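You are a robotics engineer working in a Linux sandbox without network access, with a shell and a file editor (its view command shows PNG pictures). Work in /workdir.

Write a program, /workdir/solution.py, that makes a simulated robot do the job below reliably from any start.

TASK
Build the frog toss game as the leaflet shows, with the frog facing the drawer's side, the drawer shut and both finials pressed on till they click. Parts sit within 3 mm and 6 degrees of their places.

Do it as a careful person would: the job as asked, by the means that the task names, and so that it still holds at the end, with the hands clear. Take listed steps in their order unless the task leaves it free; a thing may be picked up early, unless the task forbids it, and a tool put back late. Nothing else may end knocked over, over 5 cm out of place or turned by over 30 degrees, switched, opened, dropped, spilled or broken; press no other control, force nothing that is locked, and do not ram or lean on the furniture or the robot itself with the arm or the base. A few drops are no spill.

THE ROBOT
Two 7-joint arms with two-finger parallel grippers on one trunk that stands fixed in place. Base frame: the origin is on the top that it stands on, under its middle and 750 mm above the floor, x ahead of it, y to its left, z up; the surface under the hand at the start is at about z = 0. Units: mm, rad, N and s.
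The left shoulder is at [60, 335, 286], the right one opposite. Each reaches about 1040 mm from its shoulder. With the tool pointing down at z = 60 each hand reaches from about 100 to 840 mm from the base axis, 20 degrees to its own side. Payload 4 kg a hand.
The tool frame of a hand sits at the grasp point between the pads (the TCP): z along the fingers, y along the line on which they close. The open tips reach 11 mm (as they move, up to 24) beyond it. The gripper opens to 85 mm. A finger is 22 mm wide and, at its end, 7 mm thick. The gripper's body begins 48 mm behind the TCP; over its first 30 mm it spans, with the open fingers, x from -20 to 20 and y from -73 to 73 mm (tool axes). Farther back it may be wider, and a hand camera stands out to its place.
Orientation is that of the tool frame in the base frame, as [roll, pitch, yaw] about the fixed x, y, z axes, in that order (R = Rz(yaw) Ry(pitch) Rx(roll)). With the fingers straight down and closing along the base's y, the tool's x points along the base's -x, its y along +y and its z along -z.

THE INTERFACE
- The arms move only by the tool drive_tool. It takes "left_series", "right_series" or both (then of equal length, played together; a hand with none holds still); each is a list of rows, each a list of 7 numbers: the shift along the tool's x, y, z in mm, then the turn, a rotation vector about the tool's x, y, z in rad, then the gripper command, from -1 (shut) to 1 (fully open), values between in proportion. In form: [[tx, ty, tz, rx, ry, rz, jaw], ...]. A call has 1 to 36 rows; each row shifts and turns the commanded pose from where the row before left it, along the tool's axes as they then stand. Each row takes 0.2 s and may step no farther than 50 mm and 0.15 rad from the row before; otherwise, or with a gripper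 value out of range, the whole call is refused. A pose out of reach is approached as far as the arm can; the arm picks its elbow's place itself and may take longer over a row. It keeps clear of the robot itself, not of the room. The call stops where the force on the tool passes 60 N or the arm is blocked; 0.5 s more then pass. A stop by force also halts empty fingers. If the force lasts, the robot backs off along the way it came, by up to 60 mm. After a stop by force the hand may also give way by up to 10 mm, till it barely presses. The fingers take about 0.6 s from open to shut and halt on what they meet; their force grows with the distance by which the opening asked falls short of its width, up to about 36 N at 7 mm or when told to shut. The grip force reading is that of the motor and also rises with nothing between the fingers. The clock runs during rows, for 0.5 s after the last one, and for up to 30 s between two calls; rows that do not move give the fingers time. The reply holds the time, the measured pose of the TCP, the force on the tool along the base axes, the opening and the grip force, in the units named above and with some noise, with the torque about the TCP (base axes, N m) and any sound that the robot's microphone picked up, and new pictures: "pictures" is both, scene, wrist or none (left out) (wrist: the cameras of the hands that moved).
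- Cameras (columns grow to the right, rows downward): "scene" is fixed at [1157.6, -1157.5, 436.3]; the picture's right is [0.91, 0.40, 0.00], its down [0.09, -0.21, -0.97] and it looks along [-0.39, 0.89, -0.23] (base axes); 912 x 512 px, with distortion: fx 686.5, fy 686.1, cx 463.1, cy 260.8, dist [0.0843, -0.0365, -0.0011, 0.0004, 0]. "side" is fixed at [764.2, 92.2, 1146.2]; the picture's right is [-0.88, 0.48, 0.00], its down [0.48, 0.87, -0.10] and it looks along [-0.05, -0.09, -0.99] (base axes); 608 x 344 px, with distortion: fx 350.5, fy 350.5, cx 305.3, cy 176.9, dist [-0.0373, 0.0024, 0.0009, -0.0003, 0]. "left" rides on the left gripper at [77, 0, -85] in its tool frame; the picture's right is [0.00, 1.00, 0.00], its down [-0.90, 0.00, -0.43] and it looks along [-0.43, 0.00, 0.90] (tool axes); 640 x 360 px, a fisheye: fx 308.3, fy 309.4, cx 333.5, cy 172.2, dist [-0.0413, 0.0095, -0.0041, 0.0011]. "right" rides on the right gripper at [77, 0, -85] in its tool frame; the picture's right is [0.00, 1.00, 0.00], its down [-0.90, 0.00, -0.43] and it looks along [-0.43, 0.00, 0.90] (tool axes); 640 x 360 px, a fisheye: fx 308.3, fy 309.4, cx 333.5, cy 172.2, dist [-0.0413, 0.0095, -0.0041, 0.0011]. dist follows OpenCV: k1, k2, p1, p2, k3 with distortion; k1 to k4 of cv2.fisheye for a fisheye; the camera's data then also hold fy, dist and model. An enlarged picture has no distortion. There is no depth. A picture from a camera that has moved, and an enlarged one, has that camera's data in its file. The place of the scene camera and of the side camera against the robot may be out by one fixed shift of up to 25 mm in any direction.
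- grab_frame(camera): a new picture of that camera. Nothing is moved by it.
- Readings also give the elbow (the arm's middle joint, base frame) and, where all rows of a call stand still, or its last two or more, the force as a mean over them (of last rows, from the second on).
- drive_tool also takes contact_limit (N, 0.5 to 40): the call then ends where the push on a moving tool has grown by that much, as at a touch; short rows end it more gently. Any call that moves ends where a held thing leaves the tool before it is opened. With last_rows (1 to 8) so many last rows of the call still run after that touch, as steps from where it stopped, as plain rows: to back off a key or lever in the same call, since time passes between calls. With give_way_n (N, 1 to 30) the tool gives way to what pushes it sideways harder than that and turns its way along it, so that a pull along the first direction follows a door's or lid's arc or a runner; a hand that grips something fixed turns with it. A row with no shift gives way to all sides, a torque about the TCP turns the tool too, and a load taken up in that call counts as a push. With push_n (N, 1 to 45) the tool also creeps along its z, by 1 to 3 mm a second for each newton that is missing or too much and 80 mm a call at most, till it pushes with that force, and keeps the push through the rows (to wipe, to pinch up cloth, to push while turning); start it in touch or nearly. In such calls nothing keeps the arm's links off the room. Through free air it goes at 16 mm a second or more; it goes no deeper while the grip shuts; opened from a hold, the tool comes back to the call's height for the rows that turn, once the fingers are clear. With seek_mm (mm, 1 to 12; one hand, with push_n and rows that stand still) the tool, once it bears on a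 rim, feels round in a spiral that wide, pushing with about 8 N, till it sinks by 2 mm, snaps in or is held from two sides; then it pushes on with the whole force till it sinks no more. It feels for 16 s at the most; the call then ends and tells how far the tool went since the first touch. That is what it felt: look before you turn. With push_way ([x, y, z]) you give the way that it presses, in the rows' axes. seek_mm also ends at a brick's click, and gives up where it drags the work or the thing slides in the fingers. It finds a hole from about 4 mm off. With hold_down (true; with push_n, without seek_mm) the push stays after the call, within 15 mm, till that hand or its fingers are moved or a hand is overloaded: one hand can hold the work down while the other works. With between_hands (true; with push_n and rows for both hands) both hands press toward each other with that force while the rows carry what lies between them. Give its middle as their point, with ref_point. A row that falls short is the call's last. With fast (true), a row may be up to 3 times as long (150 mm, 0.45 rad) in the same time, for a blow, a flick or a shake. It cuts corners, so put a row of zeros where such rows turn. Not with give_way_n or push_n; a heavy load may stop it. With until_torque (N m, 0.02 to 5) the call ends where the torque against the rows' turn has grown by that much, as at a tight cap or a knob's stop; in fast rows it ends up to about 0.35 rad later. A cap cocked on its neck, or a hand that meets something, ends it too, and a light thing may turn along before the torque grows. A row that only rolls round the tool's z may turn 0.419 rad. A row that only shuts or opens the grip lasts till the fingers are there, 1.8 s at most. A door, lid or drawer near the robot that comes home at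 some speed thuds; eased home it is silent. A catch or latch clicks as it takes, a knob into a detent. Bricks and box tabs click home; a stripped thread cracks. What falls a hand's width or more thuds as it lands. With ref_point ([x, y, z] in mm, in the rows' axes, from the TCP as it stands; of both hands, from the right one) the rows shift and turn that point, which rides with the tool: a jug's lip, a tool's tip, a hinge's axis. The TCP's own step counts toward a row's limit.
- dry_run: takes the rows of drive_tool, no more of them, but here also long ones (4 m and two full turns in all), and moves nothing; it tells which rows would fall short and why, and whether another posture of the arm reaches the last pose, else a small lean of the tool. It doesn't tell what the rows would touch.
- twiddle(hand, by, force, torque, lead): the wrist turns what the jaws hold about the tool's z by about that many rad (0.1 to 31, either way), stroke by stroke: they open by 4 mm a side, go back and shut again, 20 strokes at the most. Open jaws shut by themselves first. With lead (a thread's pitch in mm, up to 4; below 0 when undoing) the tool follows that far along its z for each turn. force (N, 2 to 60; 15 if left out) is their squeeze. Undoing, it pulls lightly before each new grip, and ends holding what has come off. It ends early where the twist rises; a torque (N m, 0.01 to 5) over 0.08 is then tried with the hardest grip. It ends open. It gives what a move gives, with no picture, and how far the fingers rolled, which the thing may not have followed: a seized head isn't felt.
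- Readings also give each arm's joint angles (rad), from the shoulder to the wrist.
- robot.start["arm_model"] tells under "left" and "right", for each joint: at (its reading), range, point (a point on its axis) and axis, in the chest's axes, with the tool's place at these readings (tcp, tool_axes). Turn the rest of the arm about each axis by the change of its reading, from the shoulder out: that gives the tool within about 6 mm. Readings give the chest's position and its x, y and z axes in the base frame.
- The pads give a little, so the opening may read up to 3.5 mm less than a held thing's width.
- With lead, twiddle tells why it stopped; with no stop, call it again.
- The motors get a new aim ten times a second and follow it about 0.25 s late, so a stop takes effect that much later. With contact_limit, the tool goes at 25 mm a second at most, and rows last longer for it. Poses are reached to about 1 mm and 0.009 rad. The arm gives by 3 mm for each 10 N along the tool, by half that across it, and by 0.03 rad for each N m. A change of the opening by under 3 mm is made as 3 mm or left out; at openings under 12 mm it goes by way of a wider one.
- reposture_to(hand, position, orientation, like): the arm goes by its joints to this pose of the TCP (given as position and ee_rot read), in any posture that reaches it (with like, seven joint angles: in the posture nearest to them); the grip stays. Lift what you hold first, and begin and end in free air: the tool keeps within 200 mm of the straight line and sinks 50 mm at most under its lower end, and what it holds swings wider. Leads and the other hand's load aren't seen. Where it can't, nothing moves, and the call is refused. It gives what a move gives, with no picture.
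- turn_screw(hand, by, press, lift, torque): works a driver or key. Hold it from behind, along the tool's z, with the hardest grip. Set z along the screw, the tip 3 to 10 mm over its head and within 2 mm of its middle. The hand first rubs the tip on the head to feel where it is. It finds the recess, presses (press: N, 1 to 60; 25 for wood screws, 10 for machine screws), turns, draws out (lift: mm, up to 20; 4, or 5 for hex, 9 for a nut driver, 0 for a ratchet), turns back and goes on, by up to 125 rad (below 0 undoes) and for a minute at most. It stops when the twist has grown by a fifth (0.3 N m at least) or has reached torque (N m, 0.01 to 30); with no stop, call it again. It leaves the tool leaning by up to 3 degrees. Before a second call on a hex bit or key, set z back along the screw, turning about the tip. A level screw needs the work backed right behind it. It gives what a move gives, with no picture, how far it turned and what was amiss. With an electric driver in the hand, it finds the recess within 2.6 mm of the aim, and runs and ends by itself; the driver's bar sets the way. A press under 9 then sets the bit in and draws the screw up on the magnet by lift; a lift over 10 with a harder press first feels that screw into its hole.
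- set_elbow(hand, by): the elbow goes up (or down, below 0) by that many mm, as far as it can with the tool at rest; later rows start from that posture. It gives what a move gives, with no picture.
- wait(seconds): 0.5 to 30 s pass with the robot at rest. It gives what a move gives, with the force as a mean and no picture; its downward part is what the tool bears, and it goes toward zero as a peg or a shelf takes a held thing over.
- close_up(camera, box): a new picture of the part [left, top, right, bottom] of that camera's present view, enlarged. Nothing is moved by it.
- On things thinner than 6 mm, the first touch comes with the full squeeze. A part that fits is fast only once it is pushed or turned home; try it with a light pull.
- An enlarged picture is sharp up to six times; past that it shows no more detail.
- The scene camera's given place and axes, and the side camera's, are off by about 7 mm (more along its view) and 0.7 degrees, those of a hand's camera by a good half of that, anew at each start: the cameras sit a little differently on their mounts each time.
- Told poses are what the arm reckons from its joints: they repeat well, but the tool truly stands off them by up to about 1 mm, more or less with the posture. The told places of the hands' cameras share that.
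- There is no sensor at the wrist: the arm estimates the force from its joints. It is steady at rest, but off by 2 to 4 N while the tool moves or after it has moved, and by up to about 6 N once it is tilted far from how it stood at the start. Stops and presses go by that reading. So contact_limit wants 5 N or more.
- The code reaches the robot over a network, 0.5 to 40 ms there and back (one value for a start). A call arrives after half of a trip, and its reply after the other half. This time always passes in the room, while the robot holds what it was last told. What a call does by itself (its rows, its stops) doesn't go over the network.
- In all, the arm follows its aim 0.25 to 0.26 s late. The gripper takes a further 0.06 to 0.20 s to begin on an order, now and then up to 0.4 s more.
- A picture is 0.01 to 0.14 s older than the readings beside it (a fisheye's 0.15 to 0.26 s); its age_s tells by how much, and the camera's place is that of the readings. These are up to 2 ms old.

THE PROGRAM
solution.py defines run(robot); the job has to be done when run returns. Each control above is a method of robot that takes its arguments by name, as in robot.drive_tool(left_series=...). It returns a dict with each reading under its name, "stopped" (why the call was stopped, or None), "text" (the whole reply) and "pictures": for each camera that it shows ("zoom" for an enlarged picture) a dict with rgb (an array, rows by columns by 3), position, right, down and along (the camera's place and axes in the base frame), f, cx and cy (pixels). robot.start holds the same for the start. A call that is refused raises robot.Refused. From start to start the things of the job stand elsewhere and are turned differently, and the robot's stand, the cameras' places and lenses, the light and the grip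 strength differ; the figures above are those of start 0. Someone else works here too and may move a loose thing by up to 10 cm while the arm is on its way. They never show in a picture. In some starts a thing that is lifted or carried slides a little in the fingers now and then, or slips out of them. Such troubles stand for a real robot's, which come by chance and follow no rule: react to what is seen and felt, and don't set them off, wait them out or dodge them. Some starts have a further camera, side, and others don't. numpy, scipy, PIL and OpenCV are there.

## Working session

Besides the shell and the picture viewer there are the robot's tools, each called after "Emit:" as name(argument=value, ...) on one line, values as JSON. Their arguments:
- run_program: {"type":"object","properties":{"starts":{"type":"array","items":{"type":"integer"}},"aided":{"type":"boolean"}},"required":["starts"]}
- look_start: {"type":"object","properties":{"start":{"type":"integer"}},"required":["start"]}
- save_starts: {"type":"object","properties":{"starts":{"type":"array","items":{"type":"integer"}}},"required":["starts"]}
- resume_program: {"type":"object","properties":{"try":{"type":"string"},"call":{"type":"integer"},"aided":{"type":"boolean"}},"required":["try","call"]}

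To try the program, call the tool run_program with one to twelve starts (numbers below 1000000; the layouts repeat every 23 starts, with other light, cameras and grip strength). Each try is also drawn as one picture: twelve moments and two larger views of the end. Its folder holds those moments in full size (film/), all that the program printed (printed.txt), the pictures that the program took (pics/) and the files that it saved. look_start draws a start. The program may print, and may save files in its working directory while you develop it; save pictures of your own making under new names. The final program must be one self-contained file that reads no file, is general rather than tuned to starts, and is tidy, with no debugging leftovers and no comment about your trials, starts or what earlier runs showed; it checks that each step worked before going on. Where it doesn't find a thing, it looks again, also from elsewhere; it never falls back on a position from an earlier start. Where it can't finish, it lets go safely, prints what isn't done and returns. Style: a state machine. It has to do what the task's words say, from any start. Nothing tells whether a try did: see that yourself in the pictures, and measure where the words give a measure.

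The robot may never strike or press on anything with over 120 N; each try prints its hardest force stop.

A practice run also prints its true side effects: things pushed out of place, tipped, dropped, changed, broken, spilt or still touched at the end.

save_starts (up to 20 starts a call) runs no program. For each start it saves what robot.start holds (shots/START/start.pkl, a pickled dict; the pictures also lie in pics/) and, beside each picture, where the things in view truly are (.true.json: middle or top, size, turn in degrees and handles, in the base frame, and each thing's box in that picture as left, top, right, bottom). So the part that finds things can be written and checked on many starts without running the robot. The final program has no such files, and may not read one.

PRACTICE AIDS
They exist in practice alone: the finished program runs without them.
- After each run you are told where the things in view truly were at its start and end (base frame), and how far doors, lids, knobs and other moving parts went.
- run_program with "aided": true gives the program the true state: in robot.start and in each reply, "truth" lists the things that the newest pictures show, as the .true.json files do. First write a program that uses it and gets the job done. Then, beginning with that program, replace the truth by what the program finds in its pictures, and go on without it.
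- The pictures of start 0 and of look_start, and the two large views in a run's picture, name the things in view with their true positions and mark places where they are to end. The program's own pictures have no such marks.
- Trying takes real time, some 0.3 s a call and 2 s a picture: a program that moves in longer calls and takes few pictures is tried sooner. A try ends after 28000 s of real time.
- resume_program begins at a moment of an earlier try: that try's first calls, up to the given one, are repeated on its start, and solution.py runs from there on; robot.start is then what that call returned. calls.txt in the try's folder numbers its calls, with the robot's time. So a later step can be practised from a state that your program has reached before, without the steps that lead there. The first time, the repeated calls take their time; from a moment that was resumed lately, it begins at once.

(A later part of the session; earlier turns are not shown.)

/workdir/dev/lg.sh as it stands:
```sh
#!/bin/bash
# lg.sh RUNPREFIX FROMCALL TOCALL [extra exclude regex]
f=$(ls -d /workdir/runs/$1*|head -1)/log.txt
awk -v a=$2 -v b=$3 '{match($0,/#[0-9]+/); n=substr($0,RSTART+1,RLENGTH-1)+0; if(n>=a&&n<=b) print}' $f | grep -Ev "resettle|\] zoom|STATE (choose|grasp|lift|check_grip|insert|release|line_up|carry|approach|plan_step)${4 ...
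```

Emit:
run_program(starts=[7,10,11,12,13,14,16,21,22,28,27,23])

```text
start 7: the program ran to its end; ended at 1023 s after 635 calls; force stops 0; side effects: none; picture: runs/023_start7/film.png
truly, at the start (base frame, mm): frog game cabinet middle [539.0, 14.0, 48.0], turned -22.0 degrees; short post middle [446.0, 375.0, 38.0], turned -24.0 degrees; short post middle [671.0, 435.0, 30.0], turned 166.0 degrees; tall post middle [601.0, 214.0, 77.0], turned 87.0 degrees; tall post middle [666.0, 210.0, 77.0], turned 87.0 degrees; back board middle [586.0, 410.0, 61.0], turned 177.0 degrees; front rail middle [584.0, 368.0, 23.0], turned 177.0 degrees; side fence middle [617.0, 324.0, 58.0], turned 177.0 degrees; side fence middle [615.0, 282.0, 58.0], turned 177.0 degrees; brass bridge middle [674.0, -377.0, 31.0], turned 79.0 degrees; brass bridge middle [731.0, -325.0, 23.0], turned -105.0 degrees; brass frog middle [708.0, -188.0, 38.0], turned -27.0 degrees; paddle wheel middle [604.0, -245.0, 30.0], turned 89.0 degrees; token drawer middle [493.0, -273.0, 30.0], turned 89.0 degrees; finial middle [563.0, -428.0, 12.0], turned -2.0 degrees; finial middle [603.0, -325.0, 20.0], turned 89.0 degrees
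truly, at the end (base frame, mm): frog game cabinet middle [539.0, 16.0, 48.0], turned -22.0 degrees; short post middle [402.0, -15.0, 83.0], turned -22.0 degrees; short post middle [617.0, -102.0, 83.0], turned 68.0 degrees; tall post middle [678.0, 48.0, 120.0], turned 158.0 degrees; tall post middle [463.0, 135.0, 120.0], turned -112.0 degrees; back board middle [570.0, 92.0, 121.0], turned -22.0 degrees; front rail middle [509.0, -58.0, 83.0], turned 158.0 degrees; side fence middle [617.0, 324.0, 58.0], turned 177.0 degrees; side fence middle [433.0, 60.0, 118.0], turned 68.0 degrees; brass bridge middle [466.0, 7.0, 82.0], turned 158.0 degrees; brass bridge middle [585.0, -40.0, 82.0], turned -22.0 degrees; brass frog middle [552.0, 47.0, 88.0], turned -22.0 degrees; paddle wheel middle [525.0, -20.0, 88.0], turned -22.0 degrees; token drawer middle [526.0, -16.0, 32.0], turned -22.0 degrees; finial middle [563.0, -428.0, 12.0], turned -2.0 degrees; finial middle [602.0, -325.0, 20.0], turned 89.0 degrees
side fence: the side fence didn't go in
side fence: the side fence didn't go in
side fence: the side fence didn't go in
side fence: no grasp was found
side fence: no grasp was found
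side fence: no grasp was found
side fence: no grasp was found
side fence: no grasp was found
side fence: no grasp was found
side fence: no grasp was found
side fence: no grasp was found
side fence: no grasp was found
side fence: no grasp was found
side fence: no grasp was found
Not done: side fence, finial, finial

start 10: the program ran to its end; ended at 880 s after 922 calls; force stops 0; side effects: sapo bridge1 on the floor; picture: runs/023_start10/film.png
truly, at the start (base frame, mm): frog game cabinet middle [460.0, -47.0, 48.0], turned -165.0 degrees; short post middle [420.0, 246.0, 38.0], turned 12.0 degrees; short post middle [468.0, 294.0, 38.0], turned -147.0 degrees; tall post middle [574.0, 177.0, 77.0], turned 93.0 degrees; tall post middle [639.0, 180.0, 77.0], turned 93.0 degrees; back board middle [539.0, 370.0, 61.0], turned -177.0 degrees; front rail middle [541.0, 328.0, 23.0], turned -177.0 degrees; side fence middle [579.0, 288.0, 58.0], turned -177.0 degrees; side fence middle [581.0, 246.0, 58.0], turned -177.0 degrees; brass bridge middle [641.0, -433.0, 31.0], turned 119.0 degrees; brass bridge middle [664.0, -319.0, 31.0], turned -121.0 degrees; brass frog middle [605.0, -240.0, 38.0], turned 96.0 degrees; paddle wheel middle [555.0, -325.0, 30.0], turned 86.0 degrees; token drawer middle [385.0, -391.0, 30.0], turned -13.0 degrees; finial middle [592.0, -451.0, 20.0], turned -17.0 degrees; finial middle [550.0, -405.0, 20.0], turned 86.0 degrees
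truly, at the end (base frame, mm): frog game cabinet middle [449.0, -40.0, 48.0], turned 80.0 degrees; short post middle [420.0, 246.0, 38.0], turned 12.0 degrees; short post middle [468.0, 294.0, 38.0], turned -147.0 degrees; tall post middle [574.0, 177.0, 77.0], turned 93.0 degrees; tall post middle [639.0, 180.0, 77.0], turned 93.0 degrees; back board middle [539.0, 370.0, 61.0], turned -177.0 degrees; front rail middle [541.0, 328.0, 23.0], turned -177.0 degrees; side fence middle [579.0, 288.0, 58.0], turned -177.0 degrees; side fence middle [581.0, 246.0, 58.0], turned -177.0 degrees; brass bridge middle [473.0, -109.0, 82.0], turned -99.0 degrees; brass bridge middle [520.0, -777.0, -727.0], turned 132.0 degrees; brass frog middle [416.0, -35.0, 88.0], turned 81.0 degrees; paddle wheel middle [489.0, -47.0, 88.0], turned 80.0 degrees; token drawer middle [484.0, -45.0, 32.0], turned 80.0 degrees; finial middle [589.0, -451.0, 20.0], turned -18.0 degrees; finial middle [548.0, -405.0, 20.0], turned 86.0 degrees
bridge: the bridge isn't where it was
bridge: it wasn't found
bridge: it wasn't found
bridge: it wasn't found

start 11: the program ran to its end; ended at 959 s after 592 calls; force stops 0; side effects: none; picture: runs/023_start11/film.png
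truly, at the start (base frame, mm): frog game cabinet middle [536.0, -17.0, 48.0], turned 86.0 degrees; short post middle [465.0, 320.0, 38.0], turned -90.0 degrees; short post middle [615.0, 172.0, 30.0], turned -37.0 degrees; tall post middle [640.0, 221.0, 77.0], turned 93.0 degrees; tall post middle [705.0, 224.0, 77.0], turned 93.0 degrees; back board middle [606.0, 415.0, 61.0], turned -177.0 degrees; front rail middle [608.0, 373.0, 23.0], turned -177.0 degrees; side fence middle [645.0, 332.0, 58.0], turned -177.0 degrees; side fence middle [647.0, 290.0, 58.0], turned -177.0 degrees; brass bridge middle [740.0, -376.0, 27.0], turned -121.0 degrees; brass bridge middle [745.0, -283.0, 27.0], turned -38.0 degrees; brass frog middle [743.0, -184.0, 29.0], turned 92.0 degrees; paddle wheel middle [614.0, -275.0, 30.0], turned 90.0 degrees; token drawer middle [504.0, -305.0, 30.0], turned 90.0 degrees; finial middle [594.0, -448.0, 12.0], turned -39.0 degrees; finial middle [673.0, -268.0, 20.0], turned 103.0 degrees
truly, at the end (base frame, mm): frog game cabinet middle [551.0, 2.0, 48.0], turned -20.0 degrees; short post middle [632.0, -113.0, 83.0], turned 70.0 degrees; short post middle [414.0, -34.0, 83.0], turned -21.0 degrees; tall post middle [470.0, 118.0, 120.0], turned -110.0 degrees; tall post middle [688.0, 38.0, 120.0], turned 160.0 degrees; back board middle [579.0, 78.0, 121.0], turned -20.0 degrees; front rail middle [523.0, -73.0, 83.0], turned 160.0 degrees; side fence middle [443.0, 42.0, 118.0], turned 70.0 degrees; side fence middle [647.0, 290.0, 58.0], turned -177.0 degrees; brass bridge middle [478.0, -9.0, 82.0], turned 160.0 degrees; brass bridge middle [599.0, -53.0, 82.0], turned -20.0 degrees; brass frog middle [562.0, 33.0, 88.0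], turned -21.0 degrees; paddle wheel middle [537.0, -35.0, 88.0], turned -20.0 degrees; token drawer middle [538.0, -31.0, 32.0], turned -20.0 degrees; finial middle [594.0, -448.0, 12.0], turned -39.0 degrees; finial middle [671.0, -268.0, 20.0], turned 102.0 degrees
side fence: no grasp was found
side fence: no grasp was found
side fence: no grasp was found
side fence: no grasp was found
side fence: no grasp was found
side fence: no grasp was found
side fence: no grasp was found
side fence: no grasp was found
side fence: no grasp was found
side fence: no grasp was found
side fence: no grasp was found
Not done: side fence, finial, finial

start 12: the program ran to its end; ended at 570 s after 492 calls; force stops 0; side effects: none; picture: runs/023_start12/film.png
truly, at the start (base frame, mm): frog game cabinet middle [422.0, 62.0, 48.0], turned 2.0 degrees; short post middle [397.0, 234.0, 19.0], turned -113.0 degrees; short post middle [592.0, 165.0, 30.0], turned -115.0 degrees; tall post middle [585.0, 210.0, 77.0], turned 90.0 degrees; tall post middle [650.0, 210.0, 77.0], turned 90.0 degrees; back board middle [560.0, 405.0, 61.0], turned 180.0 degrees; front rail middle [560.0, 363.0, 23.0], turned 180.0 degrees; side fence middle [595.0, 321.0, 58.0], turned 180.0 degrees; side fence middle [595.0, 279.0, 58.0], turned 180.0 degrees; brass bridge middle [529.0, -180.0, 31.0], turned -7.0 degrees; brass bridge middle [681.0, -343.0, 27.0], turned 130.0 degrees; brass frog middle [705.0, -212.0, 30.0], turned -123.0 degrees; paddle wheel middle [565.0, -279.0, 30.0], turned 88.0 degrees; token drawer middle [455.0, -305.0, 30.0], turned 88.0 degrees; finial middle [585.0, -453.0, 12.0], turned 4.0 degrees; finial middle [564.0, -359.0, 20.0],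 turned 88.0 degrees
truly, at the end (base frame, mm): frog game cabinet middle [430.0, 0.0, 48.0], turned 80.0 degrees; short post middle [397.0, 235.0, 19.0], turned -113.0 degrees; short post middle [592.0, 165.0, 30.0], turned -115.0 degrees; tall post middle [585.0, 210.0, 77.0], turned 93.0 degrees; tall post middle [650.0, 210.0, 77.0], turned 91.0 degrees; back board middle [560.0, 405.0, 61.0], turned -180.0 degrees; front rail middle [560.0, 363.0, 23.0], turned -180.0 degrees; side fence middle [595.0, 321.0, 58.0], turned -180.0 degrees; side fence middle [595.0, 279.0, 58.0], turned -180.0 degrees; brass bridge middle [454.0, -69.0, 82.0], turned 80.0 degrees; brass bridge middle [477.0, 57.0, 82.0], turned -100.0 degrees; brass frog middle [398.0, 6.0, 88.0], turned 79.0 degrees; paddle wheel middle [469.0, -6.0, 88.0], turned 80.0 degrees; token drawer middle [465.0, -6.0, 32.0], turned 80.0 degrees; finial middle [585.0, -453.0, 12.0], turned 4.0 degrees; finial middle [563.0, -359.0, 20.0], turned 88.0 degrees
tall post: it wasn't found
tall post: it wasn't found
tall post: it wasn't found
Not done: tall post, tall post, short post, short post, back board, front rail, side fence, side fence, finial, finial

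start 13: the program ran to its end; ended at 392 s after 428 calls; force stops 0; side effects: sapo drawer is still touched; picture: runs/023_start13/film.png
truly, at the start (base frame, mm): frog game cabinet middle [443.0, 41.0, 48.0], turned -169.0 degrees; short post middle [452.0, 321.0, 38.0], turned -44.0 degrees; short post middle [484.0, 272.0, 38.0], turned -89.0 degrees; tall post middle [575.0, 252.0, 77.0], turned 93.0 degrees; tall post middle [640.0, 255.0, 77.0], turned 93.0 degrees; back board middle [541.0, 446.0, 61.0], turned -177.0 degrees; front rail middle [543.0, 404.0, 23.0], turned -177.0 degrees; side fence middle [580.0, 364.0, 58.0], turned -177.0 degrees; side fence middle [582.0, 322.0, 58.0], turned -177.0 degrees; brass bridge middle [633.0, -365.0, 27.0], turned 134.0 degrees; brass bridge middle [644.0, -203.0, 31.0], turned 157.0 degrees; brass frog middle [691.0, -143.0, 29.0], turned 177.0 degrees; paddle wheel middle [564.0, -213.0, 30.0], turned 92.0 degrees; token drawer middle [455.0, -247.0, 30.0], turned 92.0 degrees; finial middle [605.0, -312.0, 20.0], turned -11.0 degrees; finial middle [590.0, -148.0, 20.0], turned -4.0 degrees
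truly, at the end (base frame, mm): frog game cabinet middle [449.0, 40.0, 48.0], turned -10.0 degrees; short post middle [452.0, 321.0, 38.0], turned -44.0 degrees; short post middle [484.0, 272.0, 38.0], turned -89.0 degrees; tall post middle [575.0, 252.0, 77.0], turned 93.0 degrees; tall post middle [640.0, 255.0, 77.0], turned 93.0 degrees; back board middle [541.0, 446.0, 61.0], turned -177.0 degrees; front rail middle [543.0, 404.0, 23.0], turned -177.0 degrees; side fence middle [580.0, 364.0, 58.0], turned -177.0 degrees; side fence middle [582.0, 322.0, 58.0], turned -177.0 degrees; brass bridge middle [633.0, -365.0, 27.0], turned 134.0 degrees; brass bridge middle [644.0, -203.0, 31.0], turned 157.0 degrees; brass frog middle [691.0, -143.0, 29.0], turned 177.0 degrees; paddle wheel middle [564.0, -213.0, 30.0], turned 92.0 degrees; token drawer middle [427.0, -500.0, 325.0], turned 130.0 degrees; finial middle [605.0, -312.0, 20.0], turned -11.0 degrees; finial middle [590.0, -148.0, 20.0], turned -4.0 degrees
drawer: the cabinet isn't where it was
drawer: the right hand has no clear way
drawer: the right hand has no clear way
drawer: the right hand has no clear way
drawer: the right hand has no clear way
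drawer: the right hand has no clear way
drawer: the right hand has no clear way
drawer: the right hand has no clear way
drawer: the right hand has no clear way
drawer: the right hand has no clear way
drawer: the right hand has no clear way
drawer: the right hand has no clear way
drawer: the right hand has no clear way

start 14: the program ran to its end; ended at 789 s after 609 calls; force stops 0; side effects: none; picture: runs/023_start14/film.png
truly, at the start (base frame, mm): frog game cabinet middle [597.0, -8.0, 48.0], turned 79.0 degrees; short post middle [437.0, 343.0, 38.0], turned 174.0 degrees; short post middle [521.0, 299.0, 38.0], turned -148.0 degrees; tall post middle [591.0, 241.0, 77.0], turned 70.0 degrees; tall post middle [652.0, 219.0, 77.0], turned 70.0 degrees; back board middle [633.0, 433.0, 61.0], turned 160.0 degrees; front rail middle [619.0, 393.0, 23.0], turned 160.0 degrees; side fence middle [638.0, 342.0, 58.0], turned 160.0 degrees; side fence middle [623.0, 302.0, 58.0], turned 160.0 degrees; brass bridge middle [726.0, -444.0, 23.0], turned -121.0 degrees; brass bridge middle [627.0, -335.0, 31.0], turned 159.0 degrees; brass frog middle [714.0, -302.0, 37.0], turned -8.0 degrees; paddle wheel middle [605.0, -280.0, 30.0], turned 87.0 degrees; token drawer middle [494.0, -304.0, 30.0], turned 87.0 degrees; finial middle [625.0, -418.0, 20.0], turned 8.0 degrees; finial middle [714.0, -215.0, 20.0], turned -22.0 degrees
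truly, at the end (base frame, mm): frog game cabinet middle [511.0, 2.0, 48.0], turned -20.0 degrees; short post middle [375.0, -34.0, 83.0], turned -21.0 degrees; short post middle [593.0, -114.0, 83.0], turned 69.0 degrees; tall post middle [648.0, 39.0, 120.0], turned 160.0 degrees; tall post middle [430.0, 118.0, 120.0], turned -110.0 degrees; back board middle [539.0, 78.0, 121.0], turned -20.0 degrees; front rail middle [484.0, -74.0, 83.0], turned 160.0 degrees; side fence middle [403.0, 42.0, 118.0], turned 70.0 degrees; side fence middle [621.0, -38.0, 118.0], turned 70.0 degrees; brass bridge middle [559.0, -54.0, 82.0], turned 160.0 degrees; brass bridge middle [439.0, -10.0, 82.0], turned 160.0 degrees; brass frog middle [522.0, 33.0, 88.0], turned -20.0 degrees; paddle wheel middle [498.0, -36.0, 88.0], turned -20.0 degrees; token drawer middle [499.0, -31.0, 32.0], turned -20.0 degrees; finial middle [648.0, 39.0, 190.0], turned -1.0 degrees; finial middle [430.0, 118.0, 190.0], turned 2.0 degrees
bridge: the bridge didn't go in
short post: the short post didn't go in
The game is built.

start 16: the program ran to its end; ended at 993 s after 650 calls; force stops 0; side effects: none; picture: runs/023_start16/film.png
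truly, at the start (base frame, mm): frog game cabinet middle [429.0, -40.0, 48.0], turned 79.0 degrees; short post middle [386.0, 305.0, 38.0], turned -38.0 degrees; short post middle [479.0, 196.0, 40.0], turned 81.0 degrees; tall post middle [544.0, 186.0, 77.0], turned 81.0 degrees; tall post middle [608.0, 176.0, 77.0], turned 81.0 degrees; back board middle [548.0, 382.0, 61.0], turned 171.0 degrees; front rail middle [542.0, 341.0, 23.0], turned 171.0 degrees; side fence middle [570.0, 294.0, 58.0], turned 171.0 degrees; side fence middle [564.0, 252.0, 58.0], turned 171.0 degrees; brass bridge middle [656.0, -494.0, 27.0], turned 108.0 degrees; brass bridge middle [595.0, -402.0, 31.0], turned -91.0 degrees; brass frog middle [610.0, -227.0, 36.0], turned -137.0 degrees; paddle wheel middle [562.0, -321.0, 30.0], turned 90.0 degrees; token drawer middle [424.0, -364.0, 30.0], turned 90.0 degrees; finial middle [562.0, -456.0, 20.0], turned 90.0 degrees; finial middle [691.0, -325.0, 12.0], turned 114.0 degrees
truly, at the end (base frame, mm): frog game cabinet middle [428.0, -39.0, 48.0], turned 79.0 degrees; short post middle [529.0, 60.0, 83.0], turned 169.0 degrees; short post middle [486.0, -168.0, 83.0], turned 79.0 degrees; tall post middle [369.0, 90.0, 120.0], turned -101.0 degrees; tall post middle [327.0, -139.0, 120.0], turned -11.0 degrees; back board middle [348.0, -24.0, 121.0], turned 79.0 degrees; front rail middle [508.0, -54.0, 83.0], turned 79.0 degrees; side fence middle [407.0, -153.0, 118.0], turned 170.0 degrees; side fence middle [450.0, 74.0, 118.0], turned 169.0 degrees; brass bridge middle [475.0, 17.0, 82.0], turned -101.0 degrees; brass bridge middle [451.0, -109.0, 82.0], turned 79.0 degrees; brass frog middle [395.0, -33.0, 88.0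], turned 79.0 degrees; paddle wheel middle [467.0, -47.0, 88.0], turned 79.0 degrees; token drawer middle [463.0, -46.0, 32.0], turned 79.0 degrees; finial middle [562.0, -455.0, 20.0], turned 93.0 degrees; finial middle [691.0, -325.0, 12.0], turned 114.0 degrees
finial: the cabinet isn't where it was
finial: the cabinet isn't where it was
finial: the cabinet isn't where it was
finial: the cabinet isn't where it was
finial: the cabinet isn't where it was
finial: the cabinet isn't where it was
finial: the cabinet isn't where it was
finial: the cabinet isn't where it was
finial: the cabinet isn't where it was
finial: the cabinet isn't where it was
finial: the cabinet isn't where it was
Not done: finial, finial

start 21: the program ran to its end; ended at 987 s after 710 calls; force stops 0; side effects: none; picture: runs/023_start21/film.png
truly, at the start (base frame, mm): frog game cabinet middle [474.0, 4.0, 48.0], turned -179.0 degrees; short post middle [408.0, 348.0, 38.0], turned -94.0 degrees; short post middle [611.0, 434.0, 30.0], turned 76.0 degrees; tall post middle [563.0, 209.0, 77.0], turned 86.0 degrees; tall post middle [628.0, 204.0, 77.0], turned 86.0 degrees; back board middle [552.0, 405.0, 61.0], turned 176.0 degrees; front rail middle [549.0, 363.0, 23.0], turned 176.0 degrees; side fence middle [581.0, 319.0, 58.0], turned 176.0 degrees; side fence middle [578.0, 277.0, 58.0], turned 176.0 degrees; brass bridge middle [630.0, -369.0, 27.0], turned -176.0 degrees; brass bridge middle [599.0, -254.0, 24.0], turned 9.0 degrees; brass frog middle [526.0, -183.0, 38.0], turned 28.0 degrees; paddle wheel middle [509.0, -287.0, 30.0], turned 101.0 degrees; token drawer middle [407.0, -337.0, 30.0], turned 101.0 degrees; finial middle [651.0,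 -448.0, 12.0], turned -177.0 degrees; finial middle [603.0, -227.0, 20.0], turned 41.0 degrees
truly, at the end (base frame, mm): frog game cabinet middle [428.0, 1.0, 48.0], turned 80.0 degrees; short post middle [488.0, -127.0, 83.0], turned 79.0 degrees; short post middle [528.0, 101.0, 83.0], turned 171.0 degrees; tall post middle [328.0, -100.0, 120.0], turned -10.0 degrees; tall post middle [368.0, 129.0, 120.0], turned -100.0 degrees; back board middle [349.0, 15.0, 121.0], turned 80.0 degrees; front rail middle [508.0, -13.0, 83.0], turned 80.0 degrees; side fence middle [408.0, -113.0, 118.0], turned 170.0 degrees; side fence middle [448.0, 114.0, 118.0], turned 170.0 degrees; brass bridge middle [453.0, -69.0, 82.0], turned -99.0 degrees; brass bridge middle [474.0, 57.0, 82.0], turned 80.0 degrees; brass frog middle [396.0, 6.0, 88.0], turned 80.0 degrees; paddle wheel middle [468.0, -7.0, 88.0], turned -100.0 degrees; token drawer middle [463.0, -5.0, 32.0], turned 80.0 degrees; finial middle [502.0, -339.0, 21.0], turned -57.0 degrees; finial middle [356.0, -135.0, 12.0], turned 107.0 degrees
finial: the cabinet isn't where it was
finial: the cabinet isn't where it was
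finial: the right arm was stopped on its way: stopped in row 12 (right hand): the held thing left the tool; the commanded pose is now the measured one
finial: the finial slipped out of the fingers
finial: the cabinet isn't where it was
finial: an arm was stopped while it looked over the table
finial: the finial slipped out of the fingers
finial: the cabinet isn't where it was
finial: the cabinet isn't where it was
finial: an arm was stopped while it looked over the table
finial: the finial slipped out of the fingers
Not done: finial, finial

start 22: the program ran to its end; ended at 1090 s after 752 calls; force stops 0; side effects: none; picture: runs/023_start22/film.png
truly, at the start (base frame, mm): frog game cabinet middle [597.0, -45.0, 48.0], turned 83.0 degrees; short post middle [419.0, 143.0, 38.0], turned 81.0 degrees; short post middle [553.0, 384.0, 30.0], turned -92.0 degrees; tall post middle [579.0, 160.0, 77.0], turned 87.0 degrees; tall post middle [644.0, 157.0, 77.0], turned 87.0 degrees; back board middle [563.0, 356.0, 61.0], turned 177.0 degrees; front rail middle [561.0, 314.0, 23.0], turned 177.0 degrees; side fence middle [594.0, 271.0, 58.0], turned 177.0 degrees; side fence middle [592.0, 229.0, 58.0], turned 177.0 degrees; brass bridge middle [659.0, -415.0, 27.0], turned 166.0 degrees; brass bridge middle [647.0, -347.0, 27.0], turned 137.0 degrees; brass frog middle [572.0, -276.0, 40.0], turned 101.0 degrees; paddle wheel middle [514.0, -338.0, 30.0], turned 101.0 degrees; token drawer middle [412.0, -389.0, 30.0], turned 101.0 degrees; finial middle [553.0, -209.0, 11.0], turned -162.0 degrees; finial middle [593.0, -360.0, 20.0], turned 20.0 degrees
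truly, at the end (base frame, mm): frog game cabinet middle [438.0, -40.0, 48.0], turned 80.0 degrees; short post middle [498.0, -168.0, 83.0], turned 80.0 degrees; short post middle [539.0, 60.0, 83.0], turned 170.0 degrees; tall post middle [380.0, 89.0, 120.0], turned -100.0 degrees; tall post middle [338.0, -139.0, 120.0], turned -10.0 degrees; back board middle [360.0, -25.0, 121.0], turned 80.0 degrees; front rail middle [519.0, -54.0, 83.0], turned 80.0 degrees; side fence middle [418.0, -153.0, 118.0], turned 170.0 degrees; side fence middle [460.0, 74.0, 118.0], turned 170.0 degrees; brass bridge middle [463.0, -110.0, 82.0], turned -101.0 degrees; brass bridge middle [485.0, 16.0, 82.0], turned -100.0 degrees; brass frog middle [406.0, -34.0, 88.0], turned 80.0 degrees; paddle wheel middle [478.0, -47.0, 88.0], turned -100.0 degrees; token drawer middle [473.0, -46.0, 32.0], turned 80.0 degrees; finial middle [553.0, -209.0, 11.0], turned -162.0 degrees; finial middle [309.0, -437.0, 12.0], turned -126.0 degrees
tall post: the tall post didn't go in
tall post: the tall post didn't go in
tall post: the tall post didn't go in
back board: the back board didn't go in
finial: the cabinet isn't where it was
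finial: the cabinet isn't where it was
finial: the cabinet isn't where it was
finial: an arm was stopped while it looked over the table
finial: the finial slipped out of the fingers
finial: the cabinet isn't where it was
finial: the cabinet isn't where it was
finial: the cabinet isn't where it was
finial: the cabinet isn't where it was
finial: the cabinet isn't where it was
finial: an arm was stopped while it looked over the table
Not done: finial, finial

start 28: the program ran to its end; ended at 118 s after 65 calls; force stops 0; side effects: none; picture: runs/023_start28/film.png
truly, at the start (base frame, mm): frog game cabinet middle [562.0, -90.0, 48.0], turned -13.0 degrees; short post middle [489.0, 78.0, 38.0], turned -103.0 degrees; short post middle [656.0, 67.0, 30.0], turned 176.0 degrees; tall post middle [633.0, 112.0, 77.0], turned 95.0 degrees; tall post middle [697.0, 117.0, 77.0], turned 95.0 degrees; back board middle [591.0, 304.0, 61.0], turned -175.0 degrees; front rail middle [595.0, 262.0, 23.0], turned -175.0 degrees; side fence middle [633.0, 223.0, 58.0], turned -175.0 degrees; side fence middle [637.0, 181.0, 58.0], turned -175.0 degrees; brass bridge middle [660.0, -463.0, 31.0], turned -11.0 degrees; brass bridge middle [666.0, -405.0, 34.0], turned 88.0 degrees; brass frog middle [741.0, -357.0, 30.0], turned -113.0 degrees; paddle wheel middle [602.0, -368.0, 30.0], turned 88.0 degrees; token drawer middle [491.0, -394.0, 30.0], turned 88.0 degrees; finial middle [642.0, -546.0, 12.0], turned 179.0 degrees; finial middle [599.0, -448.0, 20.0], turned 88.0 degrees
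truly, at the end (base frame, mm): frog game cabinet middle [562.0, -90.0, 48.0], turned -13.0 degrees; short post middle [489.0, 78.0, 38.0], turned -103.0 degrees; short post middle [656.0, 67.0, 30.0], turned 176.0 degrees; tall post middle [633.0, 112.0, 77.0], turned 95.0 degrees; tall post middle [697.0, 117.0, 77.0], turned 95.0 degrees; back board middle [591.0, 304.0, 61.0], turned -175.0 degrees; front rail middle [595.0, 262.0, 23.0], turned -175.0 degrees; side fence middle [633.0, 223.0, 58.0], turned -175.0 degrees; side fence middle [637.0, 181.0, 58.0], turned -175.0 degrees; brass bridge middle [660.0, -463.0, 31.0], turned -11.0 degrees; brass bridge middle [666.0, -405.0, 34.0], turned 88.0 degrees; brass frog middle [741.0, -357.0, 30.0], turned -113.0 degrees; paddle wheel middle [602.0, -368.0, 30.0], turned 88.0 degrees; token drawer middle [491.0, -394.0, 30.0], turned 88.0 degrees; finial middle [642.0, -546.0, 12.0], turned 179.0 degrees; finial middle [599.0, -448.0, 20.0], turned 88.0 degrees
drawer: an arm was stopped while it looked over the table
drawer: an arm was stopped while it looked over the table
drawer: an arm was stopped while it looked over the table
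drawer: an arm was stopped while it looked over the table
drawer: an arm was stopped while it looked over the table
drawer: an arm was stopped while it looked over the table
drawer: an arm was stopped while it looked over the table
drawer: an arm was stopped while it looked over the table
drawer: an arm was stopped while it looked over the table
drawer: an arm was stopped while it looked over the table
drawer: an arm was stopped while it looked over the table
Not done: drawer, frog, wheel, bridge, bridge, tall post, tall post, short post, short post, back board, front rail, side fence, side fence, finial, finial

start 27: the program ran to its end; ended at 728 s after 730 calls; force stops 0; side effects: none; picture: runs/023_start27/film.png
truly, at the start (base frame, mm): frog game cabinet middle [553.0, 59.0, 48.0], turned 177.0 degrees; short post middle [356.0, 345.0, 38.0], turned -76.0 degrees; short post middle [480.0, 466.0, 30.0], turned 90.0 degrees; tall post middle [540.0, 238.0, 77.0], turned 88.0 degrees; tall post middle [605.0, 236.0, 77.0], turned 88.0 degrees; back board middle [521.0, 433.0, 61.0], turned 178.0 degrees; front rail middle [519.0, 391.0, 23.0], turned 178.0 degrees; side fence middle [553.0, 348.0, 58.0], turned 178.0 degrees; side fence middle [552.0, 306.0, 58.0], turned 178.0 degrees; brass bridge middle [665.0, -397.0, 27.0], turned -63.0 degrees; brass bridge middle [685.0, -281.0, 27.0], turned -117.0 degrees; brass frog middle [559.0, -139.0, 37.0], turned -59.0 degrees; paddle wheel middle [564.0, -225.0, 30.0], turned 90.0 degrees; token drawer middle [411.0, -204.0, 30.0], turned 86.0 degrees; finial middle [577.0, -398.0, 12.0], turned -157.0 degrees; finial middle [565.0, -305.0, 20.0], turned 90.0 degrees
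truly, at the end (base frame, mm): frog game cabinet middle [430.0, 51.0, 48.0], turned 91.0 degrees; short post middle [356.0, 345.0, 38.0], turned -76.0 degrees; short post middle [480.0, 466.0, 30.0], turned 90.0 degrees; tall post middle [540.0, 238.0, 77.0], turned 88.0 degrees; tall post middle [605.0, 236.0, 77.0], turned 88.0 degrees; back board middle [521.0, 433.0, 61.0], turned 178.0 degrees; front rail middle [519.0, 391.0, 23.0], turned 178.0 degrees; side fence middle [553.0, 348.0, 58.0], turned 178.0 degrees; side fence middle [552.0, 306.0, 58.0], turned 178.0 degrees; brass bridge middle [665.0, -397.0, 27.0], turned -63.0 degrees; brass bridge middle [685.0, -281.0, 27.0], turned -117.0 degrees; brass frog middle [397.0, 50.0, 88.0], turned 91.0 degrees; paddle wheel middle [564.0, -225.0, 30.0], turned 90.0 degrees; token drawer middle [465.0, 51.0, 32.0], turned 91.0 degrees; finial middle [577.0, -398.0, 12.0], turned -157.0 degrees; finial middle [565.0, -305.0, 20.0], turned 90.0 degrees
wheel: it wasn't found
wheel: it wasn't found
wheel: it wasn't found
Not done: wheel, bridge, bridge, tall post, tall post, short post, short post, back board, front rail, side fence, side fence, finial, finial

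start 23: the program ran to its end; ended at 918 s after 758 calls; force stops 0; side effects: none; picture: runs/023_start23/film.png
truly, at the start (base frame, mm): frog game cabinet middle [558.0, 54.0, 48.0], turned 105.0 degrees; short post middle [510.0, 260.0, 40.0], turned 90.0 degrees; short post middle [515.0, 301.0, 38.0], turned 5.0 degrees; tall post middle [635.0, 260.0, 77.0], turned 90.0 degrees; tall post middle [700.0, 260.0, 77.0], turned 90.0 degrees; back board middle [610.0, 455.0, 61.0], turned 180.0 degrees; front rail middle [610.0, 413.0, 23.0], turned 180.0 degrees; side fence middle [645.0, 371.0, 58.0], turned 180.0 degrees; side fence middle [645.0, 329.0, 58.0], turned 180.0 degrees; brass bridge middle [728.0, -381.0, 27.0], turned -81.0 degrees; brass bridge middle [686.0, -226.0, 31.0], turned 155.0 degrees; brass frog middle [683.0, -173.0, 40.0], turned 88.0 degrees; paddle wheel middle [613.0, -221.0, 30.0], turned 88.0 degrees; token drawer middle [502.0, -247.0, 30.0], turned 88.0 degrees; finial middle [597.0, -396.0, 12.0], turned -4.0 degrees; finial middle [611.0, -301.0, 20.0], turned 88.0 degrees
truly, at the end (base frame, mm): frog game cabinet middle [500.0, 30.0, 48.0], turned -10.0 degrees; short post middle [600.0, -70.0, 83.0], turned 80.0 degrees; short post middle [372.0, -28.0, 83.0], turned -10.0 degrees; tall post middle [628.0, 90.0, 120.0], turned 169.0 degrees; tall post middle [400.0, 131.0, 120.0], turned -100.0 degrees; back board middle [514.0, 111.0, 121.0], turned -10.0 degrees; front rail middle [608.0, 411.0, 23.0], turned -179.0 degrees; side fence middle [645.0, 369.0, 58.0], turned -180.0 degrees; side fence middle [645.0, 327.0, 58.0], turned -180.0 degrees; brass bridge middle [556.0,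 -16.0, 82.0], turned -11.0 degrees; brass bridge middle [430.0, 7.0, 82.0], turned 169.0 degrees; brass frog middle [506.0, 63.0, 88.0], turned -11.0 degrees; paddle wheel middle [493.0, -9.0, 88.0], turned 170.0 degrees; token drawer middle [494.0, -5.0, 32.0], turned -10.0 degrees; finial middle [597.0, -396.0, 12.0], turned -4.0 degrees; finial middle [610.0, -301.0, 20.0], turned 88.0 degrees
drawer: the cabinet didn't get to its place: stopped in row 25 (right hand): the held thing left the tool; the commanded pose is now the measured one
drawer: the cabinet slipped out of the fingers
drawer: the fingers missed the cabinet
wheel: the fingers missed the wheel
bridge: the bridge didn't go in
front rail: the front rail didn't come up: stopped in row 8 (left hand): the held thing left the tool; the commanded pose is now the measured one
front rail: the front rail slipped out of the fingers
front rail: it wasn't found
front rail: it wasn't found
front rail: it wasn't found
```

```bash
cd /workdir
W=200 dev/lg.sh 023_start28 0 12; sed -n 1,12p runs/023_start28/calls.txt | cut -c1-200; grep resettle runs/023_start28/log.txt | head -6 | cut -c1-170; echo; W=170 dev/lg.sh 023_start12 0 75 "TEXT" | head -42; echo;  W=170 dev/lg.sh 023_start27 0 40 | head -24
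```

```text
[0.0 #0] STATE survey drawer
[12.1 #5] TEXT drive_tool left hand out of reach, approached as far as the arm can: row 2 (row 2: joint 6, 7 at its end (1 is at the shoulder); short by 26.0 mm and 0.087 rad)
[12.1 #5] SETBACK an arm was stopped while it looked over the table
[12.1 #5] STATE recover drawer
[12.1 #5] STATE survey drawer
[22.5 #10] TEXT drive_tool left hand out of reach, approached as far as the arm can: row 2 (row 2: joint 6, 7 at its end (1 is at the shoulder); short by 26.0 mm and 0.105 rad)
[22.5 #10] SETBACK an arm was stopped while it looked over the table
[22.5 #10] STATE recover drawer
[22.5 #10] STATE survey drawer
1 4.2 s drive_tool
2 6.1 s drive_tool
3 8.3 s drive_tool
4 10.8 s drive_tool
5 12.1 s drive_tool
6 14.2 s drive_tool
7 16.4 s drive_tool
8 18.6 s drive_tool
9 21.2 s drive_tool
10 22.5 s drive_tool
11 24.6 s drive_tool
12 26.7 s drive_tool
[   4.2 #1] resettle left [-0.1 -0.2 -0.2] 0.26 q [ 1.18  0.47  1.75  1.5  -0.47  1.72 -3.06] elbow [  40. -125.  -44.]
[   6.1 #2] resettle right [ 0.  -0.1  0.1] 0.14 q [-0.9   0.4  -1.45  1.45  0.4   1.64  2.19] elbow [  43. -184.  -25.]
[  12.1 #5] resettle left [0. 0. 0.] 0.0 q [ 0.37  0.94  1.78  0.99 -1.1   2.05 -3.06] elbow [ 105. -114. -116.]
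[  12.1 #5] resettle right [0. 0. 0.] 0.0 q [-0.55  0.69 -1.03  0.96  0.59  1.75  2.07] elbow [   7. -155.  -35.]
[  14.2 #6] resettle right [ 0.2  1.2 -0.5] 0.49 q [-0.88  0.35 -1.36  1.45  0.34  1.61  2.25] elbow [  34. -168.  -18.]
[  16.4 #7] resettle left [ 0.1  0.2 -0.2] 0.15 q [ 1.07  0.72  2.01  1.5  -0.68  1.91 -2.78] elbow [ 102. -185. -102.]

[0.0 #0] STATE survey drawer
[18.6 #7] cabinet [422.22 62.08 0.03] head 2.1 tilt 0.0 0.74
[18.6 #7] drawer [514.55 -307.28 9.08] head 88.2 tilt 0.2 0.72
[18.6 #7] brass tray [565.85 -279.34 0.11] head 88.3 tilt 0.0 0.72
[18.6 #7] wood tray [456.25 -214.27 0.02] head 179.2 tilt 0.0 0.19
[43.1 #21] calibrated [0.77 0.18 0.19 0.22 0.28 0.16 0.1 0.07 0.74] [1.51 -0.87 5.78 0.49 0.04 -0.28] [-1.69 2.05 -1.57 0.06 -0.29 0.21]
[43.1 #21] confirm drawer [0.48 0.11] 0.72
[43.1 #21] confirm back board [3.27 1.63] 0.22
[43.1 #21] confirm side fence [3.58 1.8] 0.22
[43.1 #21] confirm side fence [2.78 3.4] 0.35
[43.1 #21] confirm front rail [1.82 1.04] 0.17
[43.1 #21] confirm tall post [2.36 1.97] 0.09
[43.1 #21] confirm tall post [1.2 0.61] 0.09
[43.1 #21] confirm wheel [2.36 6.72] 0.67
[43.1 #21] lumps [(2, ([694., -210., 38.]), 804), (2, ([680., -342., 32.]), 219), (2, ([528., -180., 34.]), 160), (2, ([584., -452., 20.]), 148), (2, ([564., -358., 28.])
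[56.4 #30] identify [592. 164. 38.] 3 tall post 16 0.24 [581.56 254.04 77.87] head 114.7 tilt 113.0
[56.4 #30] identify [592. 164. 38.] 3 short post 8 0.84 [591.64 164.7 16.39] head -114.5 tilt 0.1
[66.0 #39] identify [694. -210. 38.] 3 frog 6 0.72 [700.13 -209.79 11.76] head -122.9 tilt 24.0
[75.4 #48] identify [680. -342. 32.] 3 bridge 1 0.86 [678.97 -341.18 13.73] head 130.2 tilt 10.5
[83.7 #57] identify [528. -180. 34.] 3 bridge 1 0.87 [528.94 -180.28 18.26] head -7.9 tilt 0.4
[91.3 #66] identify [584. -452. 20.] 3 finial 10 0.92 [584.53 -442.49 11.58] head 177.3 tilt 84.7
[100.6 #75] identify [564. -358. 28.] 3 finial 11 0.82 [563.65 -359.06 9.96] head -34.6 tilt 0.6
[100.6 #75] STATE make_room drawer
[100.6 #75] place [430. 0. 0.] head 80.0 tilt 0.0 []

[0.0 #0] STATE survey drawer
[18.4 #7] cabinet [552.89 59.18 0.02] head 177.1 tilt 0.0 0.72
[18.4 #7] drawer [470.49 -207.83 7.87] head 86.3 tilt 0.5 0.75
[18.4 #7] brass tray [524.13 363.08 0.05] head 88.5 tilt 0.0 0.39
[18.4 #7] wood tray [540.55 237.41 0.12] head -1.6 tilt 0.0 0.52
[41.7 #21] calibrated [0.29 0.74 0.75 0.82 0.76 0.83 0.8 0.85 0.74] [3.59 -0.62 3.39 0.29 -0.46 0.44] [2.54 2.1 -0.79 -0.05 -0.24 -0.21]
[41.7 #21] confirm drawer [0.33 0.24] 0.77
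[41.7 #21] confirm back board [0.74 0.44] 0.73
[41.7 #21] confirm side fence [0.59 0.57] 0.81
[41.7 #21] confirm side fence [0.18 0.32] 0.82
[41.7 #21] confirm front rail [0.3 0.13] 0.83
[41.7 #21] confirm tall post [1. 0.6] 0.78
[41.7 #21] confirm tall post [1.63 2.09] 0.81
[41.7 #21] confirm wheel [5.95 4.44] 0.31
[41.7 #21] lumps [(2, ([562., -134., 38.]), 1688), (2, ([352., 346., 54.]), 35), (2, ([630., -160., 14.]), 35), (4, ([356., 344., 42.]), 534), (4, ([482., 460., 38.]), 51
[54.8 #32] identify [356. 344. 42.] 3 short post 8 0.91 [356.07 344.25 24.02] head -76.2 tilt 0.2
```

```bash
cd /workdir && grep -n "SETBACK" runs/023_start10/log.txt | head -2; W=190 dev/lg.sh 023_start10 0 999 "identify|confirm|grip|line up|entry|entered|inserted|check|short|watch" | sed -n '2,40p'; echo;  W=190 dev/lg.sh 023_start13 60 200 "identify|confirm" | head -30
```

```text
203:[ 298.4 #230] SETBACK the bridge isn't where it was
314:[ 524.6 #499] SETBACK it wasn't found
[18.8 #7] cabinet [460.17 -46.39 -0.] head -165.2 tilt 0.0 0.77
[18.8 #7] drawer [371.51 -449.15 7.67] head -13.1 tilt 0.4 0.77
[18.8 #7] brass tray [555.73 -325.76 -0.08] head 86.0 tilt 0.0 0.76
[18.8 #7] wood tray [574.33 176.61 0.19] head 2.8 tilt 0.0 0.52
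[43.3 #21] calibrated [0.8 0.78 0.84 0.78 0.83 0.75 0.86 0.85 0.78] [3.64 4.36 -6.62 -0.12 0.26 -0.08] [3.17 3.42 -1.54 0.23 0.31 0.1]
[43.3 #21] lumps [(2, ([606., -242., 38.]), 1754), (2, ([666., -320., 36.]), 253), (2, ([640., -432., 36.]), 222), (2, ([592., -450., 28.]), 139), (2, ([550., -404., 26.]), 113), (2, ([420.,
[106.8 #82] STATE make_room drawer
[106.8 #82] place [450. -40. 0.] head 80.0 tilt 0.0 []
[111.9 #85] standoff cabinet 0.88 [-0.24 -0.75 0.07] 0.1
[117.2 #88] grasp True 53.1 53 [0.51 -0.67 -1.6] [-2.1 1.5 2.2]
[117.2 #88] STATE shift_cabinet drawer
[126.1 #91] carried [0.5 1.8 -7.4] 53.1 [0.38 -0.67 0.7]
[128.5 #93] set down [-0.4 3. -5.7] 53.1 [0.48 -0.47 1.9]
[137.3 #102] cabinet now [449.98 -40.01 -0.08] head 80.4 tilt 0.0 [0.69 0.09]
[137.3 #102] STATE make_room drawer
[137.3 #102] place [449.98 -40.01 0.] head 80.4 tilt 0.0 []
[137.3 #102] plan ('right', 'drawer', ([0, 28, 24]), (70), 85, 85, 'lean', 0, 0) 0.43 94 1
[142.9 #105] standoff drawer 0.82 [0.77 0.69 0.02] 0.4
[148.7 #108] grasp True 69.9 70 [0.3 0.68 -0.05] [0.1 2. -0.2]
[178.2 #130] STATE shut_drawer drawer
[192.0 #137] shut [-1.08 0.38 0.28] [3.9 -0.9 0.1]
[194.2 #140] plan ('right', 'frog', ([0., -12., 30.]), (34), 50, 50, 'lean', 7, 0) 0.06 688 1
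[196.4 #143] standoff frog 0.87 [-0.89 0.34 -1.06] 0.7
[202.5 #146] grasp True 33.9 34 [0.19 -0.38 -0.73] [0.6 -0.6 0.3]
[223.6 #167] plan ('right', 'wheel', ([0., 0., 10.]), (3), 19, 19, 'lean', 6, 0) 0.0 286 1
[227.7 #170] standoff wheel 0.71 [-0.83 -1.09 0.02] 6.3
[232.9 #173] grasp True 3.2 3 [0.38 0.86 -1.32] [1.8 -0.6 0.4]
[235.6 #174] TEXT drive_tool heard: thud, thud, thud
[256.7 #197] plan ('right', 'bridge', ([0., 0., 34.]), (12), 28, 28, 'lean', 0, 0) 0.0 3699 1
[262.2 #200] standoff bridge 0.97 [-2.96 -0.41 -0.16] 0.3
[267.4 #203] grasp True 11.9 12 [0.32 -0.45 -1.28] [-0.2 0.7 0.2]
[294.6 #227] plan ('right', 'bridge', ([0., 0., 34.]), (12), 28, 28, 'lean', 1, 0) 0.0 1737 1
[298.4 #230] standoff bridge 0.09 [-2.21 -0.54 0.05] 0.2
[298.4 #230] SETBACK the bridge isn't where it was
[298.4 #230] STATE look_again bridge
[305.4 #239] look again bridge 0.11 [9.33 10.47]
[317.9 #254] lumps []
[317.9 #254] STATE search bridge
[329.6 #269] lumps []

[131.6 #115] STATE make_room drawer
[131.6 #115] place [450. 40. 0.] head -10.0 tilt 0.0 []
[138.1 #120] standoff cabinet 0.88 [-0.34 -0.99 0.01] 0.0
[143.9 #123] grasp True 53.2 53 [-0.05 -0.76 -0.41] [-0.4 2.5 0.8]
[143.9 #123] STATE shift_cabinet drawer
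[155.5 #126] carried [-0.7 -0.5 -9.9] 53.2 [0.13 0.42 0.7]
[158.1 #128] set down [-1. -0.6 -8.4] 53.2 [-0.97 -0.58 0.41]
[168.1 #137] cabinet now [449.47 40.02 0.01] head -10.2 tilt 0.0 [0.79 0.16]
[168.1 #137] STATE make_room drawer
[168.1 #137] place [449.47 40.02 0.] head -10.2 tilt 0.0 []
[168.1 #137] plan ('right', 'drawer', ([0, 28, 24]), (70), 85, 85, 'lean', 10, 10) 0.28 102 1
[171.8 #140] standoff drawer 0.8 [-0.16 -0.14 -0.18] 0.1
[178.2 #143] grasp True 70.0 70 [-0.45 -0.66 -1.31] [0. 0.4 0.8]
[181.7 #145] grip drawer 1 [0.85] [0.85] [-1.13 0.56 2.21 0.11 -0.47 0.08] wob [0. 0. 0.] aim [0.17 -0.25 0.67]
[187.2 #147] watch None [-0.99 0.17 0.]
[187.2 #148] grip drawer 1 [0.86] [0.86 0.] [-1.33 0.39 2.56 -0.01 -0.49 -0.01] wob [0. 0. 0.] aim [0.01 -0.25 0.5]
[187.2 #148] SETBACK the cabinet isn't where it was
[187.2 #148] STATE survey drawer
[216.1 #158] lumps [(2, ([690., -142., 38.]), 1779), (2, ([536., -258., 54.]), 492), (2, ([532., -250., 20.]), 192), (2, ([174., -446., 54.]), 138), (2, ([402., -432., 50.]), 130), (2, ([448
```

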